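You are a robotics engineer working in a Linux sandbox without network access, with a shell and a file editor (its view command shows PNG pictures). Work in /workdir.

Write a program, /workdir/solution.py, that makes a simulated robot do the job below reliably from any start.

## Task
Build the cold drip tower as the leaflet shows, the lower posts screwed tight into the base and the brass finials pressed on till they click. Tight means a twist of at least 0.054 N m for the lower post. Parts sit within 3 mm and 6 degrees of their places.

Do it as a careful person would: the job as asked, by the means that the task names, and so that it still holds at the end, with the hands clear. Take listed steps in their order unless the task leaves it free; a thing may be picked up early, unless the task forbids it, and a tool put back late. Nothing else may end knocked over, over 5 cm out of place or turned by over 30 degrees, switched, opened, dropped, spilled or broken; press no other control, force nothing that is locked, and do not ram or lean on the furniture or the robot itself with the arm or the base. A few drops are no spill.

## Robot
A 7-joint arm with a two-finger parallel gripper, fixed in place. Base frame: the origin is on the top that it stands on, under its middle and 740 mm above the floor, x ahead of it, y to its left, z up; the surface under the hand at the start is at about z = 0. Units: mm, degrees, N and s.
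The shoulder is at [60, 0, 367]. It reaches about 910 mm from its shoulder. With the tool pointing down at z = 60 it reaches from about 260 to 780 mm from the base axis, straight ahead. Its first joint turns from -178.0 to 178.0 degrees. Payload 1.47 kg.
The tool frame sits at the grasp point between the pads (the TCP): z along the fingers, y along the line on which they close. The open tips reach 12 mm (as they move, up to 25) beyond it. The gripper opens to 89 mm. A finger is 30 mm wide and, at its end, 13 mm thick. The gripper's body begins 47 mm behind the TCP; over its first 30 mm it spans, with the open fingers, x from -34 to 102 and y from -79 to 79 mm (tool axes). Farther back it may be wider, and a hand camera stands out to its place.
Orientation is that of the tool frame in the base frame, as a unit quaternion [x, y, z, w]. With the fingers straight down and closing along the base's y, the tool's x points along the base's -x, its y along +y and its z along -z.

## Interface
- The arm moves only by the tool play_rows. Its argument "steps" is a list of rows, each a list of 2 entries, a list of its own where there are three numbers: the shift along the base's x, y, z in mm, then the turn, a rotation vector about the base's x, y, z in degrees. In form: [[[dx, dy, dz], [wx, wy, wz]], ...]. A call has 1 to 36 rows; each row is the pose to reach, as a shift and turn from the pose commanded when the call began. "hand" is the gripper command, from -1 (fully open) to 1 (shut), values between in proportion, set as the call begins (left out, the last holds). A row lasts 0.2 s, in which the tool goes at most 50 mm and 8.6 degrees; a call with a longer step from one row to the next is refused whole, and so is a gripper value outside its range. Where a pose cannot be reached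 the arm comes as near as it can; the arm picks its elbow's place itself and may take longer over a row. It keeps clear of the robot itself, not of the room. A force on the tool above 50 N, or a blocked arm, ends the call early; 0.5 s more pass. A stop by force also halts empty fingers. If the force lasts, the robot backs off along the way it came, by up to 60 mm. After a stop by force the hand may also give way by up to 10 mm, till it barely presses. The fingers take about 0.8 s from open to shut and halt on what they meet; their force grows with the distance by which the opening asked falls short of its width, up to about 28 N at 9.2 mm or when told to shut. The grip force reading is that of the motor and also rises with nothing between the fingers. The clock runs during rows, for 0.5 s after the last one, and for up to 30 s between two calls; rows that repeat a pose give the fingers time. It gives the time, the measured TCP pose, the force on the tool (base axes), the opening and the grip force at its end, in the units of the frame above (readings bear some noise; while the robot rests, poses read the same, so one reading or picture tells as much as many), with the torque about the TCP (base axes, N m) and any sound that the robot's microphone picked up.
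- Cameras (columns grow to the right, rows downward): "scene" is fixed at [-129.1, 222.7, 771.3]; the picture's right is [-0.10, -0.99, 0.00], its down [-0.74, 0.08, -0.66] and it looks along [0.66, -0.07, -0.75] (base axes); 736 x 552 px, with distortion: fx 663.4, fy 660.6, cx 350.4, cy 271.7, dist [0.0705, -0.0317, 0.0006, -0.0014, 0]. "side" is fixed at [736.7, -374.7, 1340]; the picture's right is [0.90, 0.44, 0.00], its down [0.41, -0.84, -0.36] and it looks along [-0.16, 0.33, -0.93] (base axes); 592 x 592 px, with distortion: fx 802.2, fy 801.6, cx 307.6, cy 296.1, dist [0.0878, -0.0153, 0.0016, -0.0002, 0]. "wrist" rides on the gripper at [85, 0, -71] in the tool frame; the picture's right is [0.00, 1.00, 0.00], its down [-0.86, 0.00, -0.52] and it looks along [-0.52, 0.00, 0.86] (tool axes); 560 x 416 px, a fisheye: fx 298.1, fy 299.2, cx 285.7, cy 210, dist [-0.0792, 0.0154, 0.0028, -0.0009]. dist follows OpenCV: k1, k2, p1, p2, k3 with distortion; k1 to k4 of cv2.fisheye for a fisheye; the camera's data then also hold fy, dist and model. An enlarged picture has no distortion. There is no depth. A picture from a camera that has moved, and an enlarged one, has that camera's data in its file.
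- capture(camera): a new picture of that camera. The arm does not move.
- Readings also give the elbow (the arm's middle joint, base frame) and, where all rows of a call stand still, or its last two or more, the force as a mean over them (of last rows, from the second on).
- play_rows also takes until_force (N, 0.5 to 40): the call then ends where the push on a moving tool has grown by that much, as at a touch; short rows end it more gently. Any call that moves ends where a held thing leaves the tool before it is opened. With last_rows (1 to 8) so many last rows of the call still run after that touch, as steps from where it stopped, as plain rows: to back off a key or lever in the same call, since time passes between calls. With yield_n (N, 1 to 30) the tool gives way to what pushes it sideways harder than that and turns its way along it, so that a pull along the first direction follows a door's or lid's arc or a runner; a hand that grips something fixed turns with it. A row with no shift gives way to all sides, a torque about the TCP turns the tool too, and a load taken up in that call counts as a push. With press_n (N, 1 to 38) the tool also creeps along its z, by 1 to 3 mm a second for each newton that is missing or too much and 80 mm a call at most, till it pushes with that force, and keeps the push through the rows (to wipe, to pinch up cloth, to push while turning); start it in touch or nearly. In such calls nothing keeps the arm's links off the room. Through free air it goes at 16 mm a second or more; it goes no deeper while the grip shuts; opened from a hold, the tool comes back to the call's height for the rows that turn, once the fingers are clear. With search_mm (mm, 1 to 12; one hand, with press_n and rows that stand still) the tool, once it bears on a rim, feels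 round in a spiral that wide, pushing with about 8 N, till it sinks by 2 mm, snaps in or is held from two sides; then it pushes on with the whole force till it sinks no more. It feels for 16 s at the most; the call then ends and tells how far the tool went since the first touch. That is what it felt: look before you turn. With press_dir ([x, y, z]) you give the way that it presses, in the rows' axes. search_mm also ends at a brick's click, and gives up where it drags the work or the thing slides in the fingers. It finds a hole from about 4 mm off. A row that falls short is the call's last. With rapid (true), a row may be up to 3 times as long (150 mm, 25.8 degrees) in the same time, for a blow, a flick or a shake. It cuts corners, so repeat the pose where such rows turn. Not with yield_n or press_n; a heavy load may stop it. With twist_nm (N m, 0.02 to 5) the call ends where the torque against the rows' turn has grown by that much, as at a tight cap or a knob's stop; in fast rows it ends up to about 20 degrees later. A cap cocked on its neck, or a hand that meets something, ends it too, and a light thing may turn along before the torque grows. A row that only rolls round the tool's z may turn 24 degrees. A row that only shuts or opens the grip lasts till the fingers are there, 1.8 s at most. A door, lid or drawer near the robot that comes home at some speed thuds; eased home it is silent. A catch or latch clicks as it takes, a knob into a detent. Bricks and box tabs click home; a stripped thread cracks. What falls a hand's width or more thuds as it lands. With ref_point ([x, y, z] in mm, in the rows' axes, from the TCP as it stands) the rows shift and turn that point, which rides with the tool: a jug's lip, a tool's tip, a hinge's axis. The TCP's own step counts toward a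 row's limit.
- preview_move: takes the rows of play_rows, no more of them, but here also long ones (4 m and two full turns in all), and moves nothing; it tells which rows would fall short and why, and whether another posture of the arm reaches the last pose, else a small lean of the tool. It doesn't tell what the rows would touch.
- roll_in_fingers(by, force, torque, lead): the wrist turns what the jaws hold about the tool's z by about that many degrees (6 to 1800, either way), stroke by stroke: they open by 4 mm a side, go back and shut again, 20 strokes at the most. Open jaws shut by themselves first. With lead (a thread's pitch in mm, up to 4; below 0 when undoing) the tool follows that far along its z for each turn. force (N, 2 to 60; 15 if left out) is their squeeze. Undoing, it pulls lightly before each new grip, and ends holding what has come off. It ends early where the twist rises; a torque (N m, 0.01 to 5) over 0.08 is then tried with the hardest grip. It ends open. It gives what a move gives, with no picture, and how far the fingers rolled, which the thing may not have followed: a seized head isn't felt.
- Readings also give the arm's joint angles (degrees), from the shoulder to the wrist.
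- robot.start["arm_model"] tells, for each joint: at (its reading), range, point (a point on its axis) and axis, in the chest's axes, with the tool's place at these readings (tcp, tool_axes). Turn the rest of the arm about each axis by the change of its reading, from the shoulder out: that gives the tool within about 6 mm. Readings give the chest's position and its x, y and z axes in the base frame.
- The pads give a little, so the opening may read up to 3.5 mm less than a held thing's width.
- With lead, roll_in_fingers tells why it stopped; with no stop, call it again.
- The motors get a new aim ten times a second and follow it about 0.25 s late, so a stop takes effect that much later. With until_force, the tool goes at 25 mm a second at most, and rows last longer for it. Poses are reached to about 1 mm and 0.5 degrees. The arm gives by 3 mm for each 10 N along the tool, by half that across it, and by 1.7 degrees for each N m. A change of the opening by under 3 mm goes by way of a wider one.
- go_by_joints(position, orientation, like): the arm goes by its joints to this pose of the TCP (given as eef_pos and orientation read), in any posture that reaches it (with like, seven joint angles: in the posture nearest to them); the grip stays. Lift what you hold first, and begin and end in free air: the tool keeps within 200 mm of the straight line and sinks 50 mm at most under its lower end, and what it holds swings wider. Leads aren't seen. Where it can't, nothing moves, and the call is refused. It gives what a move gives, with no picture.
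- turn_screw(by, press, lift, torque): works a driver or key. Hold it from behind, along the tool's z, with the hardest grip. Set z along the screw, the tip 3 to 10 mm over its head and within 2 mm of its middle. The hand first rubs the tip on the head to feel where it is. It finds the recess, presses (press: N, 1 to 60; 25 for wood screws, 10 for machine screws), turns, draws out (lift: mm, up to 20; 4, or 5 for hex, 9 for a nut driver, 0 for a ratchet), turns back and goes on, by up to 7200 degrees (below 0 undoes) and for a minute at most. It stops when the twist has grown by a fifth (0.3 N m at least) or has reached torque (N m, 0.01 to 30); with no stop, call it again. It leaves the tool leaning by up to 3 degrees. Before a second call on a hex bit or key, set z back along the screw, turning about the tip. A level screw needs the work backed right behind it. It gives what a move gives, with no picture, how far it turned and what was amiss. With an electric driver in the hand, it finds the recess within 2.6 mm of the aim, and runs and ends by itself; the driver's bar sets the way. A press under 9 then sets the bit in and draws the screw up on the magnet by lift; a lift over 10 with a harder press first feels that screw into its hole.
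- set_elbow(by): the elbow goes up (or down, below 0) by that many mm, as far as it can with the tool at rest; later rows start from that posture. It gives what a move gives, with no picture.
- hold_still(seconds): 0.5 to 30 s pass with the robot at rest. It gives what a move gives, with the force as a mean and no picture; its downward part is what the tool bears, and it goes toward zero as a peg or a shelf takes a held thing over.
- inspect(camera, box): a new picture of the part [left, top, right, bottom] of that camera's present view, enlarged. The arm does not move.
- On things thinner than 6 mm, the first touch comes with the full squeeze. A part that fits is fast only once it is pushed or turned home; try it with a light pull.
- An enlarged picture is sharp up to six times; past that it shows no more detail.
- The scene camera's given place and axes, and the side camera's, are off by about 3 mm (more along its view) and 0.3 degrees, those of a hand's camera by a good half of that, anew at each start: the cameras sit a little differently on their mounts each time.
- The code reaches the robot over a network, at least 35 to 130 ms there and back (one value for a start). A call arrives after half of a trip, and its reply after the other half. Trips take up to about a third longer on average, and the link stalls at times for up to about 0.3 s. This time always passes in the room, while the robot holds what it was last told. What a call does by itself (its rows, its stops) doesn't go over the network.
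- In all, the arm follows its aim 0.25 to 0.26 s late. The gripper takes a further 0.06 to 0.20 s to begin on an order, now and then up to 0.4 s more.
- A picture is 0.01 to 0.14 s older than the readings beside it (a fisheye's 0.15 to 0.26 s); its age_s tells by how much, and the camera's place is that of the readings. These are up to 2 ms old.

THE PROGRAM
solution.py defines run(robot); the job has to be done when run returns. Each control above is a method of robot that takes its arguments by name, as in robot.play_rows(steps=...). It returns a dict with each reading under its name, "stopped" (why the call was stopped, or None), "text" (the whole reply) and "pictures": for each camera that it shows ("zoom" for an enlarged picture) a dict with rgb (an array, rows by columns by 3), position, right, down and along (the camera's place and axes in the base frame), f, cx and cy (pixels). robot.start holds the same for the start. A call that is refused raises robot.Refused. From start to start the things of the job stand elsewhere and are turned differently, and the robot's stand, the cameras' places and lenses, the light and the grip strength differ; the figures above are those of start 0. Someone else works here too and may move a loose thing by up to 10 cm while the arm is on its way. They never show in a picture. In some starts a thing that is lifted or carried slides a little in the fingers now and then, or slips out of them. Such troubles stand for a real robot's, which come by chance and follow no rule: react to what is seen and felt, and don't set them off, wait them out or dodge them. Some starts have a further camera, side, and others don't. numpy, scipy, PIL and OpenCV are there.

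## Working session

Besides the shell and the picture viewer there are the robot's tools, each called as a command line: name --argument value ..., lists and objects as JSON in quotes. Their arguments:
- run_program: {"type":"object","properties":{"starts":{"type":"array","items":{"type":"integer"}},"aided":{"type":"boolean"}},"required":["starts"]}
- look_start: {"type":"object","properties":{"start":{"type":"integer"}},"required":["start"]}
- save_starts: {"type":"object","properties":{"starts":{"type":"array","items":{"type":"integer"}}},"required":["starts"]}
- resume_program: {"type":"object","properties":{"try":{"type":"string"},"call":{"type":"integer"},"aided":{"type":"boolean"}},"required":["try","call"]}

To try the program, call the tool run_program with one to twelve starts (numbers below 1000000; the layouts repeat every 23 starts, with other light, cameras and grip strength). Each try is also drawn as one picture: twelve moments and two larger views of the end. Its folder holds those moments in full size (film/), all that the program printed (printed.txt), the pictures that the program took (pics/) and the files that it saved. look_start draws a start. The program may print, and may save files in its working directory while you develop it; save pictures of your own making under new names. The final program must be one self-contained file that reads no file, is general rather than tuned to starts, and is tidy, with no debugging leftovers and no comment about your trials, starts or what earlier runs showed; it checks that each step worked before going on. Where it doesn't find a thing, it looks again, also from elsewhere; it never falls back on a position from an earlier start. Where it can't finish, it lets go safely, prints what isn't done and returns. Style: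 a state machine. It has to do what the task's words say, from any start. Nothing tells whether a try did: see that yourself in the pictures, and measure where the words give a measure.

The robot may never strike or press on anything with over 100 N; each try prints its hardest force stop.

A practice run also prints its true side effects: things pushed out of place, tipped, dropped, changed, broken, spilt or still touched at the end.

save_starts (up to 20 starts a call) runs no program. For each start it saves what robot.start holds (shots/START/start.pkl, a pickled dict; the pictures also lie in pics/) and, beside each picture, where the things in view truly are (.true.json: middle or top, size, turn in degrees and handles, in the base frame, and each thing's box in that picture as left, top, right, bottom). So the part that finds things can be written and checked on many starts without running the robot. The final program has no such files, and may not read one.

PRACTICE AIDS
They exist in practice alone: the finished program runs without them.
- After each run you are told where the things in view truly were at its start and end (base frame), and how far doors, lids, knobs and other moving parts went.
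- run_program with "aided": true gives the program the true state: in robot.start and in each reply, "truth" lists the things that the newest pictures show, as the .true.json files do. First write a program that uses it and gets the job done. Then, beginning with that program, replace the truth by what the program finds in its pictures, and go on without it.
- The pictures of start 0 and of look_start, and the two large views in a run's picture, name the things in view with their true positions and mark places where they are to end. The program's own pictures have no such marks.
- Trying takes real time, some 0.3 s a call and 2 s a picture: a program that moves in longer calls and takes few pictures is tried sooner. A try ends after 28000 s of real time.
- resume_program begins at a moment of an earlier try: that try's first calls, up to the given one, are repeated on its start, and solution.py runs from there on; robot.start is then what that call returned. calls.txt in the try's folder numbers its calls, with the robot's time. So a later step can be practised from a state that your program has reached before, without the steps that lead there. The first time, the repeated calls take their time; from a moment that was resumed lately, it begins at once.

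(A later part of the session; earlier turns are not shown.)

```bash
cd /workdir; ls; ls src dev tmp runs | head -150; wc -l src/*.py dev/*.py
```

```text
dev
pics
runs
shots
solution.py
src
start0
tmp
dev:
build.sh
cal.py
core.py
data.py
e1.py
e2.py
e3.py
e4.py
geo.py
h_survey.py
harness.py
kin.py
kin0.py
mont.py
pre.py
shapes0.py
sol.py
t1.py
x2.py
x3.py
xlib.py

runs:
003_start11
004_start2
005_start21
006_start21
007_start21
008_start21
009_start17
009_start20
009_start4
009_start6
010_start0
010_start1
010_start10
010_start11
010_start12
010_start2
010_start21
010_start3
010_start5
010_start7
010_start8
010_start9
011_start21
012_start21
013_start21
014_start21
015_start21
016_start21
017_start21
018_start21
019_start21
020_start21
021_start21

src:
1_geometry.py
2_vision.py
3_planning.py
4_machine.py

tmp:
a.png
a1.py
b.png
c1.py
c2.py
col.npz
col.py
g1.py
g2.py
g3.py
k1.py
leaf.png
m.png
m0.png
m1.png
m2.png
m21.npy
m3.png
mont.py
o1
o2
p1.py
prof
ps.log
s1.py
tr.py
v1.py
v2.py
v3.py
v4.py
v5.py
w11.pkl
w2.pkl
w20.pkl
w4.pkl
   443 src/1_geometry.py
   533 src/2_vision.py
   247 src/3_planning.py
   503 src/4_machine.py
    41 dev/cal.py
    91 dev/core.py
    27 dev/data.py
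    12 dev/e1.py
    23 dev/e2.py
    24 dev/e3.py
    32 dev/e4.py
    42 dev/geo.py
     6 dev/h_survey.py
    70 dev/harness.py
    45 dev/kin.py
    35 dev/kin0.py
    10 dev/mont.py
   163 dev/pre.py
    17 dev/shapes0.py
  1726 dev/sol.py
    14 dev/t1.py
    11 dev/x2.py
    41 dev/x3.py
    66 dev/xlib.py
  4222 total
```

```bash
cd /workdir; cat src/1_geometry.py
```

```text
"""Builds the cold drip tower of the leaflet.

The file has four sections: geometry, vision, planning and the state machine that does the job.
Lengths are in mm and angles in degrees. A pose is a 4 x 4 matrix in the robot's base frame.
"""
import heapq
import itertools
from collections import Counter, namedtuple
from functools import cache, cached_property

import cv2
import numpy as np
from numpy.linalg import inv, norm
from scipy import fft, ndimage
from scipy.spatial.transform import Rotation

# ------------------------------------------------------------------------------------------------
# Geometry
# ------------------------------------------------------------------------------------------------

X, Y, Z = np.eye(3)


def unit(vectors):
    vectors = np.asarray(vectors, float)
    return vectors / (norm(vectors, axis=-1, keepdims=True) + 1e-12)


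def shift(offset):
    offset = np.asarray(offset, float)
    pose = np.tile(np.eye(4), offset.shape[:-1] + (1, 1))
    pose[..., :3, 3] = offset
    return pose


def turn(axis, degrees):
    angle = np.radians(degrees)[..., None, None]
    cross = np.cross(np.eye(3), unit(axis))
    pose = shift(np.zeros(angle.shape[:-2] + (3,)))
    pose[..., :3, :3] += np.sin(angle) * cross + (1 - np.cos(angle)) * cross @ cross
    return pose


def frame(origin, axis, across=Y):
    """The pose at origin whose z is axis and whose y is as near to across as may be."""
    pose, z = shift(origin), unit(axis)
    x = unit(np.cross(across, z))
    pose[:3, :3] = np.column_stack([x, np.cross(z, x), z])
    return pose


def transform(pose, points):
    return np.asarray(points, float) @ np.swapaxes(pose[..., :3, :3], -1, -2) + (
        pose[:3, 3] if pose.ndim == 2 else pose[..., None, :3, 3])


def twist(start, goal):
    """The shift and the rotation vector that lead from one pose to another."""
    rotation = cv2.Rodrigues(goal[:3, :3] @ start[:3, :3].T)[0].ravel()
    return np.r_[goal[:3, 3] - start[:3, 3], np.degrees(rotation)]


def twisted(pose, change):
    result = shift(pose[:3, 3] + change[:3])
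    result[:3, :3] = cv2.Rodrigues(np.radians(change[3:]))[0] @ pose[:3, :3]
    return result


def angle_between(a, b):
    return np.degrees(np.arccos(np.clip(np.sum(unit(a) * unit(b), -1), -1, 1)))


def circle(count):
    angles = np.linspace(0, 2 * np.pi, count, endpoint=False)
    return np.column_stack([np.cos(angles), np.sin(angles), np.zeros(count)])


def lattice(*axes):
    return np.stack(np.meshgrid(*axes, indexing="ij"), -1).astype(float)


BRASS, WALNUT, GLASS, PALE = range(4)
NEAR = 40.0  # clearances beyond this are not told apart


class Shape:
    """A thing that is round about its z axis, given by its outline of (radius, height) corners.

    brass lists the spans of height that are of brass. rings lists further circles that show on
    it, as (x, y, height, radius). grips lists the spans of height that the fingers may hold.
    """

    def __init__(self, name, material, outline, brass=(), rings=(), grips=()):
        self.name, self.material, self.rings, self.grips = name, material, rings, grips
        self.outline = np.array(outline, float)
        self.sides = np.diff(self.outline, axis=0)
        self.normals = unit(self.sides[:, ::-1] * [1, -1])
        self.radius, self.height = self.outline.max(0)
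        self.size = np.hypot(self.radius, self.height / 2)
        self.circles = self.outline[:, :1, None] * circle(20) + self.outline[:, 1:, None] * Z
        self.holes = np.array([ring[:3] for ring in rings if ring[0] or ring[1]])
        self.bands = [(i, BRASS if any(a <= low < b for a, b in brass) else material)
                      for i, low in enumerate(self.outline[:-1, 1]) if self.sides[i, 1] > 0]
        self.materials = sorted({material for _, material in self.bands})

    @cached_property
    def distances(self):
        """The signed distance to the outline, by half millimetres of radius and height."""
        grid = lattice(np.arange(0, self.radius + NEAR, 0.5), np.arange(-NEAR, self.height + NEAR, 0.5))
        distance, inside = np.full(grid.shape[:2], np.inf), np.zeros(grid.shape[:2], bool)
        for corner, side in zip(self.outline, self.sides):
            offset = grid - corner
            along = np.clip(offset @ side / (side @ side), 0, 1)
            distance = np.minimum(distance, norm(offset - along[..., None] * side, axis=-1))
            if side[1]:
                level = (offset[..., 1] + 1e-3) / side[1]
                inside ^= (level >= 0) & (level < 1) & (offset[..., 0] < level * side[0])
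        return np.where(inside, -distance, distance)

    @cached_property
    def skin(self):
        """Points all over the outside, as balls of no radius."""
        points = []
        for i, _ in self.bands:
            count = 2 + int(norm(self.sides[i]) / 12)
            for radius, height in np.linspace(self.outline[i], self.outline[i + 1], count):
                points.append(circle(6 + int(radius / 2)) * radius + height * Z)
        points = np.concatenate(points)
        points = points[np.unique(np.round(points / 2.5), axis=0, return_index=True)[1]]
        return np.c_[points, np.zeros(len(points))]

    def distance(self, points):
        cell = 2 * np.array([np.hypot(points[:, 0], points[:, 1]), points[:, 2] + NEAR])
        inner = np.clip(np.rint(cell), 0, np.array(self.distances.shape)[:, None] - 1).astype(int)
        return self.distances[inner[0], inner[1]] + np.abs(cell - inner).max(0) / 2

    def hides(self, points, eye):
        """Which of the points this shape hides from the eye."""
        ray = eye - points
        rise = np.where(np.abs(ray[:, 2:]) < 1e-4, 1e-4, ray[:, 2:])
        first, span = (self.outline[:-1, 1] - points[:, 2:]) / rise, self.sides[:, 1] / rise
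        x, y = points[:, :1] + first * ray[:, :1], points[:, 1:2] + first * ray[:, 1:2]
        dx, dy = span * ray[:, :1], span * ray[:, 1:2]
        r, dr = self.outline[:-1, 0], self.sides[:, 0]
        a, b, c = dx * dx + dy * dy - dr * dr + 1e-12, x * dx + y * dy - r * dr, x * x + y * y - r * r
        square = b * b - a * c
        roots = (-b + np.multiply.outer([1, -1], np.sqrt(np.maximum(square, 0)))) / a
        way = first + roots * span
        return ((square > 0) & (roots >= 0) & (roots <= 1) & (way > 0) & (way < 1)).any((0, 2))

    def contour(self, eye, gap):
        """Points, gap apart, on the edges that the eye sees, and the edges' directions there."""
        reach, bearing = np.hypot(eye[0], eye[1]) + 1e-9, np.arctan2(eye[1], eye[0])
        found = []
        for (r, h), before, after in zip(self.outline[1:-1], self.normals, self.normals[1:]):
            out = circle(max(10, int(2 * np.pi * r / gap)))
            if before @ after > 0.8:
                sight = np.column_stack([out @ eye - r, np.full(len(out), eye[2] - h)])
                out = out[(sight @ before) * (sight @ after) < 0]
            normal = unit(before + after)
            found.append((out * r + h * Z, np.cross(Z, out), out * normal[0] + normal[1] * Z))
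        for (r, h), (dr, dh), (nr, nh) in zip(self.outline, self.sides, self.normals):
            if dh == 0 or (dh < 0 and self.material != GLASS):
                continue
            cosine = (nr * r - nh * (eye[2] - h)) / (nr * reach)
            count = max(1, int(np.hypot(dr, dh) / gap))
            share = (np.arange(count)[:, None] + 0.5) / count
            for side in (1, -1) if abs(cosine) < 1 else ():
                angle = bearing + side * np.arccos(cosine)
                out = np.tile([np.cos(angle), np.sin(angle), 0], (count, 1))
                found.append(((r + share * dr) * out + (h + share * dh) * Z,
                              unit(dr * out + dh * Z), nr * out + nh * Z))
        for x, y, h, r in self.rings:
            out = circle(max(10, int(2 * np.pi * r / gap)))
            found.append((out * r + [x, y, h], np.cross(Z, out), 0 * out + Z if x or y else out))
        points, directions, normals = map(np.concatenate, zip(*found))
        if self.material == GLASS:
            return points, directions
        seen = ~self.hides(points + 0.12 * normals, eye)
        return points[seen], directions[seen]


class Block:
    """A box with rounded corners, about the origin."""

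    def __init__(self, half, rounding=0.0):
        self.half, self.rounding = np.array(half, float), rounding
        self.height, self.size = 0.0, norm(half) + rounding

    def distance(self, points):
        beyond = np.abs(points) - self.half
        return norm(np.maximum(beyond, 0), axis=1) + np.minimum(beyond.max(1), 0) - self.rounding


class Body:
    """A shape at a pose, with the views in which it was seen there."""

    def __init__(self, shape, pose, views=()):
        self.shape, self.pose, self.views = shape, pose, list(views)

    @property
    def axis(self):
        return self.pose[:3, 2]

    @property
    def centre(self):
        return self.pose[:3, 3] + self.axis * self.shape.height / 2

    def local(self, points):
        return (points - self.pose[:3, 3]) @ self.pose[:3, :3]


def posed(shape, centre, axis):
    """A body with that centre and axis, and with its y axis level."""
    across = np.cross(Z, axis)
    origin = centre - unit(axis) * shape.height / 2
    return Body(shape, frame(origin, axis, across if norm(across) > 1e-6 else Y))


def clearance(balls, bodies):
    """The least gap between each set of balls (x, y, z, radius) and the bodies."""
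    flat = balls.reshape(-1, 4)
    points, radii = flat[:, :3], flat[:, 3]
    gaps = np.full(len(flat), NEAR)
    squares = np.einsum("ij,ij->i", points, points)
    for body in bodies:
        centre = body.centre
        apart = squares - 2 * (points @ centre) + centre @ centre
        near = np.flatnonzero(apart < (radii + body.shape.size + NEAR) ** 2)
        if len(near):
            distance = body.shape.distance(body.local(points[near]))
            gaps[near] = np.minimum(gaps[near], distance - radii[near])
    return gaps.reshape(balls.shape[:-1]).min(-1)


def carried(poses, balls):
    """The balls (x, y, z, radius) as they lie when their frame is at each of the poses."""
    centres = transform(poses, balls[:, :3])
    return np.concatenate([centres, np.broadcast_to(balls[:, 3:], centres.shape[:-1] + (1,))], -1)


# The kit's parts.

CORNERS = 58 * circle(12)[[3, 7, 11]]  # where the posts stand, from the tower's axis


def corner_rings(height, radius):
    return [(x, y, height, radius) for x, y, _ in CORNERS]


BASE = Shape("base", WALNUT, [(0, 0), (75.7, 0), (75.7, 20), (29, 20), (29, 11), (0, 11)],
             rings=corner_rings(20, 4.3) + corner_rings(20, 6.3) + [(0, 0, 11.3, 75.7)])
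CARAFE = Shape("carafe", GLASS, [
    (0, 0), (26, 0), (28, 2), (28, 44), (21, 58), (21, 62), (23, 68), (21, 68), (19, 62), (19, 58),
    (26, 44), (26, 4), (0, 4)], grips=[(10, 44)])
LOWER = Shape("lower post", WALNUT, [
    (0, 0), (4, 0), (4, 11), (7.5, 11), (7.5, 99), (4, 99), (4, 121.7), (2.7, 123), (0, 123)],
    brass=[(0, 11), (99, 123)], grips=[(45, 99)])
WIDE = Shape("wide shelf", WALNUT, [(23.8, 0), (71, 0), (71, 8), (23.8, 8), (23.8, 0)],
             rings=corner_rings(8, 4.75))
GROUNDS = Shape("grounds glass", GLASS, [
    (2, 0), (5, 0), (5, 6), (21.5, 6), (23, 7.5), (23, 30), (27, 30), (27, 63.3), (24.6, 63.3),
    (24.6, 34), (20.6, 34), (20.6, 9.5), (2, 9.5), (2, 0)], grips=[(32, 63)])
FILTER = Shape("filter", PALE, [
    (0, 0), (18.3, 0), (19.5, 1.2), (19.5, 4.7), (2, 4.7), (2, 32), (6, 32), (6, 42.5), (4.5, 44),
    (0, 44)], grips=[(32, 43)])
SPREADER = Shape("spreader", PALE, [
    (0, 0), (22.5, 0), (24, 1.5), (24, 6), (27, 6), (27, 8.8), (10, 8.8), (10, 21), (7, 21), (7, 9),
    (0, 9)], grips=[(10, 21)])
UPPER = Shape("upper post", WALNUT, [
    (0, 0), (7.5, 0), (7.5, 18), (7.5, 80), (4, 80), (4, 98.8), (2.8, 100), (0, 100)],
    brass=[(0, 18), (80, 100)], rings=[(0, 0, 18, 7.5)], grips=[(30, 80)])
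NARROW = Shape("narrow shelf", WALNUT, [(12.7, 0), (71, 0), (71, 8), (12.7, 8), (12.7, 0)],
               rings=corner_rings(8, 4.75))
FINIAL = Shape("finial", BRASS, [
    (0, 0), (7.85, 0), (7.85, 10.2), (8.7, 12.8), (9, 15.1), (8.45, 18.1), (6.9, 20.8), (4.5, 22.8),
    (1.55, 23.85), (0, 24)], grips=[(5, 19)])
VALVE = Shape("valve", BRASS, [
    (0, 0), (2, 0), (3, 1), (3, 10), (10, 10), (12, 12), (12, 31), (17, 31), (17, 44.6), (16, 46),
    (11.6, 46), (10.4, 45), (10.4, 30), (0, 30)], grips=[(32, 45), (13, 30)])
WATER = Shape("water glass", GLASS, [
    (7, 0), (10, 0), (10, 16), (29, 34), (29, 86), (26.7, 86), (26.7, 35), (7, 17), (7, 0)],
    rings=[(0, 0, height, 29) for height in (46, 60, 74)], grips=[(36, 86)])
LID = Shape("lid", WALNUT, [
    (0, 0), (24.7, 0), (26.2, 1.5), (26.2, 7.5), (29, 7.5), (29, 12), (27.5, 13.5), (8, 13.5),
    (8, 27.2), (6.2, 29), (0, 29)], brass=[(13.5, 29)], grips=[(15, 28)])

STEADY = (CARAFE, WIDE, FILTER, SPREADER, UPPER, NARROW, FINIAL, LID)  # may be stood on the board

# The leaflet's steps. A part's foot ends at offset from the foot of the part that it sits on: that
# of an earlier step, or the base (None). It goes in by entry on its way there, and is let go when
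# short of it by short: a lower post has still to be screwed in, and the filter is out of reach.
Step = namedtuple("Step", "shape support offset entry short", defaults=[0])
STEPS = [
    Step(CARAFE, None, 11 * Z, 9),
    *[Step(LOWER, None, corner + 9 * Z, 11, 4) for corner in CORNERS],
    Step(WIDE, None, 108 * Z, 24),
    Step(GROUNDS, 4, -22 * Z, 30),
    Step(FILTER, 5, 9.5 * Z, 54, 18),
    Step(SPREADER, 5, 57.3 * Z, 6),
    *[Step(UPPER, 1 + i, 107 * Z, 16) for i in range(3)],
    Step(NARROW, None, 196 * Z, 20),
    *[Step(FINIAL, 8 + i, 88 * Z, 12) for i in range(3)],
    Step(VALVE, 11, -23 * Z, 31),
    Step(WATER, 15, 30 * Z, 16),
    Step(LID, 16, 78.5 * Z, 7.5),
]

# The kit's board and the room about it, from the foot of the base: x along the board, y to the wall.

BOARD = np.array([[-377, -96, -12], [382, 219, 0]])
TABLE = np.array([[-650, -133, -52], [540, 564, -12]])
WALL = np.array([[-900, 564, -52], [900, 700, 900]])
WALL_SHELF = np.array([[-600, 224, 653], [540, 564, 690]])
SHELF_OFFSETS = [(-290, -10), (290, -10)]
HOLDERS = [(-150, 62, 17, 12, 8), (150, 62, 15.5, 10.5, 15), (145, -32.5, 17.5, 12.6, 31),
           *[(x, 172, 9, 5, 13) for x in (-135, -85, -35)]]  # x, y, outer and inner radius, height
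UNSEEN_FRONT = np.array([[-400, -133, -12], [540, 564, 135]])  # kept clear of till it has been seen
UNSEEN_BACK = np.array([[-500, 430, -12], [150, 564, 240]])
WORK_SPACE = np.array([[-400, -140, -10], [440, 330, 110]])
LEAFLET_WIDTH, LEAFLET_HEIGHT, LEAFLET_LEAN = 425, 310, 30


def box(pose, corners):
    low, high = np.array(corners, float)
    return Body(Block((high - low) / 2), pose @ shift((high + low) / 2))


def holder(pose, x, y, outer, inner, height, material=WALNUT):
    outline = [(inner, 0), (outer, 0), (outer, height), (inner, height), (inner, 0)]
    return Body(Shape("holder", material, outline), pose @ shift([x, y, 0]))


# The robot.

SHOULDER = np.array([60.0, 0, 367])
UPPER_ARM, FOREARM, HAND = np.array([[52.5, 0, 293], [-77.5, 0, 342.5], [-76, 0, 246.8]])
JOINTS = [(SHOULDER, Z), (0 * Z, Y), (0 * Z, Z), (UPPER_ARM, Y), (FOREARM, Z), (0 * Z, Y), (HAND, Z)]
JOINT_LOW = np.array([-170, -60, -170, 30, -170, -88, -170])
JOINT_HIGH = np.array([170, 112, 170, 175, 170, 170, 170])
ARM_BALLS = {
    2: [(-52, 0, 183, 52), (17, 45, 233, 48), (52, 45, 293, 50), (52, 0, 293, 52)],
    3: [(0, -60, 0, 50), (-40, -58, 50, 45), (-70, -20, 105, 45), (-77, 0, 160, 45),
        (-77, -65, 75, 14), (-77, 0, 85, 40)],
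    4: [(0, 0, -150, 43), (0, -28, -105, 36), (0, -45, -55, 34), (0, -45, 0, 42)],
    5: [(0, 0, 0, 42), (0, 35, 0, 42), (-40, 30, -5, 42)]}
HAND_BALLS = [(0, 0, -252, 45), (0, 0, -212, 45), (0, 0, -172, 45), (0, 0, -135, 45), (0, -18, -105, 36), (0, 18, -105, 36),
              (0, -24, -76, 31), (0, 0, -76, 31), (0, 24, -76, 31), (92, 0, -83, 28),
              (62, 0, -108, 20), (-36, 0, -92, 28), (-36, 0, -120, 28)]
STAND = [box(np.eye(4), [(-133, -132, -40), (143, 209, 100)]),
         Body(Block((0, 0, 130), 68), shift([60, 0, 200])),
         Body(Block((0, 0, 450), 32), shift([-103, 163, 500]))]
FULL_OPENING = 88.9


def fingertip(opening):
    """How far the fingers reach beyond the TCP."""
    return np.sqrt(55 ** 2 - (opening / 2 - 8.985) ** 2) - 30.04


def finger_corners(opening, side):
    tip = fingertip(opening)
    return lattice([-15, 15], side * (opening / 2 + np.array([0, 13])), [tip, tip - 45]).reshape(-1, 3)


def hand_balls(opening):
    """Balls that fill the gripper and its camera, in the tool frame."""
    half, tip = opening / 2, fingertip(opening)
    balls = [(x, half + 6.5, tip - back, 6.5) for x in (-8.5, 0, 8.5) for back in (6.5, 16, 26, 36)]
    balls += [(x, half + out, tip - back, 0) for x in (-15, 0, 15) for out in (0, 13) for back in (0, 12)
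              if x or not back]
    balls += [(0, half + 11, tip - 47, 8), (0, half + 25, tip - 62, 9), (0, 0.7 * half + 46, tip - 76, 11),
              (0, 0.3 * half + 46, -82, 12)]
    return np.r_[balls, np.array(balls) * [1, -1, 1, 1], HAND_BALLS]


def link_poses(postures):
    """The poses of the seven links for each posture; the last is the tool's."""
    angles, pose, poses = np.asarray(postures, float) + [0, 0, 0, 0, 0, 0, 180], np.eye(4), []
    for i, (offset, axis) in enumerate(JOINTS):
        pose = pose @ shift(offset) @ turn(axis, angles[..., i])
        poses.append(pose)
    return poses


def arm_balls(postures):
    poses = link_poses(postures)
    return np.concatenate([carried(poses[i], np.array(balls, float)) for i, balls in ARM_BALLS.items()], -2)


def postures_for(tool):
    """Postures that reach the pose, one or two for each of many angles of the last joint."""
    q7 = np.repeat(np.radians(np.arange(-165, 166, 5)), 2)
    branch = np.tile([1, -1], len(q7) // 2)
    along = tool[:3, 2]
    out = np.cos(q7)[:, None] * tool[:3, 0] - np.sin(q7)[:, None] * tool[:3, 1]
    wrist = tool[:3, 3] - HAND[2] * along + HAND[0] * out - SHOULDER
    span, line = norm(wrist, axis=1), unit(wrist)
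    a, b = norm(UPPER_ARM), norm(FOREARM)
    skew_a, skew_b = np.arctan2(*UPPER_ARM[::2]), np.arctan2(*FOREARM[::2])
    ahead, aside = line @ along, np.sum(line * out, 1)
    with np.errstate(invalid="ignore"):
        q4 = np.arccos((span ** 2 - a * a - b * b) / (2 * a * b)) + skew_a - skew_b
        slant = np.arccos((span ** 2 + b * b - a * a) / (2 * span * b)) - skew_b
        q6 = np.arctan2(aside, ahead) + branch * np.arccos(np.cos(slant) / np.hypot(ahead, aside))
    q6 = (q6 + 2) % (2 * np.pi) - 2
    z4 = np.cos(q6)[:, None] * along + np.sin(q6)[:, None] * out
    y4 = np.cross(line, z4) / np.sin(slant)[:, None]
    x4, y6 = np.cross(y4, z4), np.cross(out, along)
    q5 = np.arctan2(-np.sum(y6 * x4, 1), np.sum(y6 * y4, 1))
    z3 = np.cos(q4)[:, None] * z4 - np.sin(q4)[:, None] * x4
    sign = np.where(np.sum(np.cross(Z, z3) * y4, 1) >= 0, 1, -1)
    q2 = sign * np.arccos(np.clip(z3[:, 2], -1, 1))
    q1 = np.arctan2(sign * z3[:, 1], sign * z3[:, 0])
    y2 = np.column_stack([-np.sin(q1), np.cos(q1), 0 * q1])
    q3 = np.arctan2(-np.sum(y4 * np.cross(y2, z3), 1), np.sum(y4 * y2, 1))
    postures = np.degrees(np.column_stack([q1, q2, q3, q4, q5, q6, q7]))
    facing = np.abs(q1 - np.arctan2(wrist[:, 1], wrist[:, 0])) < np.pi / 2
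    return postures[facing & in_range(postures, 4)]


def in_range(postures, spare=0):
    return np.all((postures > JOINT_LOW + spare) & (postures < JOINT_HIGH - spare), -1)


def follow(posture, poses):
    """The postures that the arm takes when rows lead it through the poses, or None if it cannot."""
    postures = []
    for goal in poses:
        for _ in range(6):
            links = np.array(link_poses(posture))
            error = twist(links[-1], goal)
            if norm(error) < 0.3:
                break
            axes = np.array([link[:3, :3] @ axis for link, (_, axis) in zip(links, JOINTS)])
            sweeps = np.radians(np.cross(axes, links[-1, :3, 3] - links[:, :3, 3]))
            posture = posture + np.linalg.lstsq(np.c_[sweeps, axes].T, error, rcond=None)[0]
        else:
            return None
        postures.append(posture)
    return np.array(postures)
```

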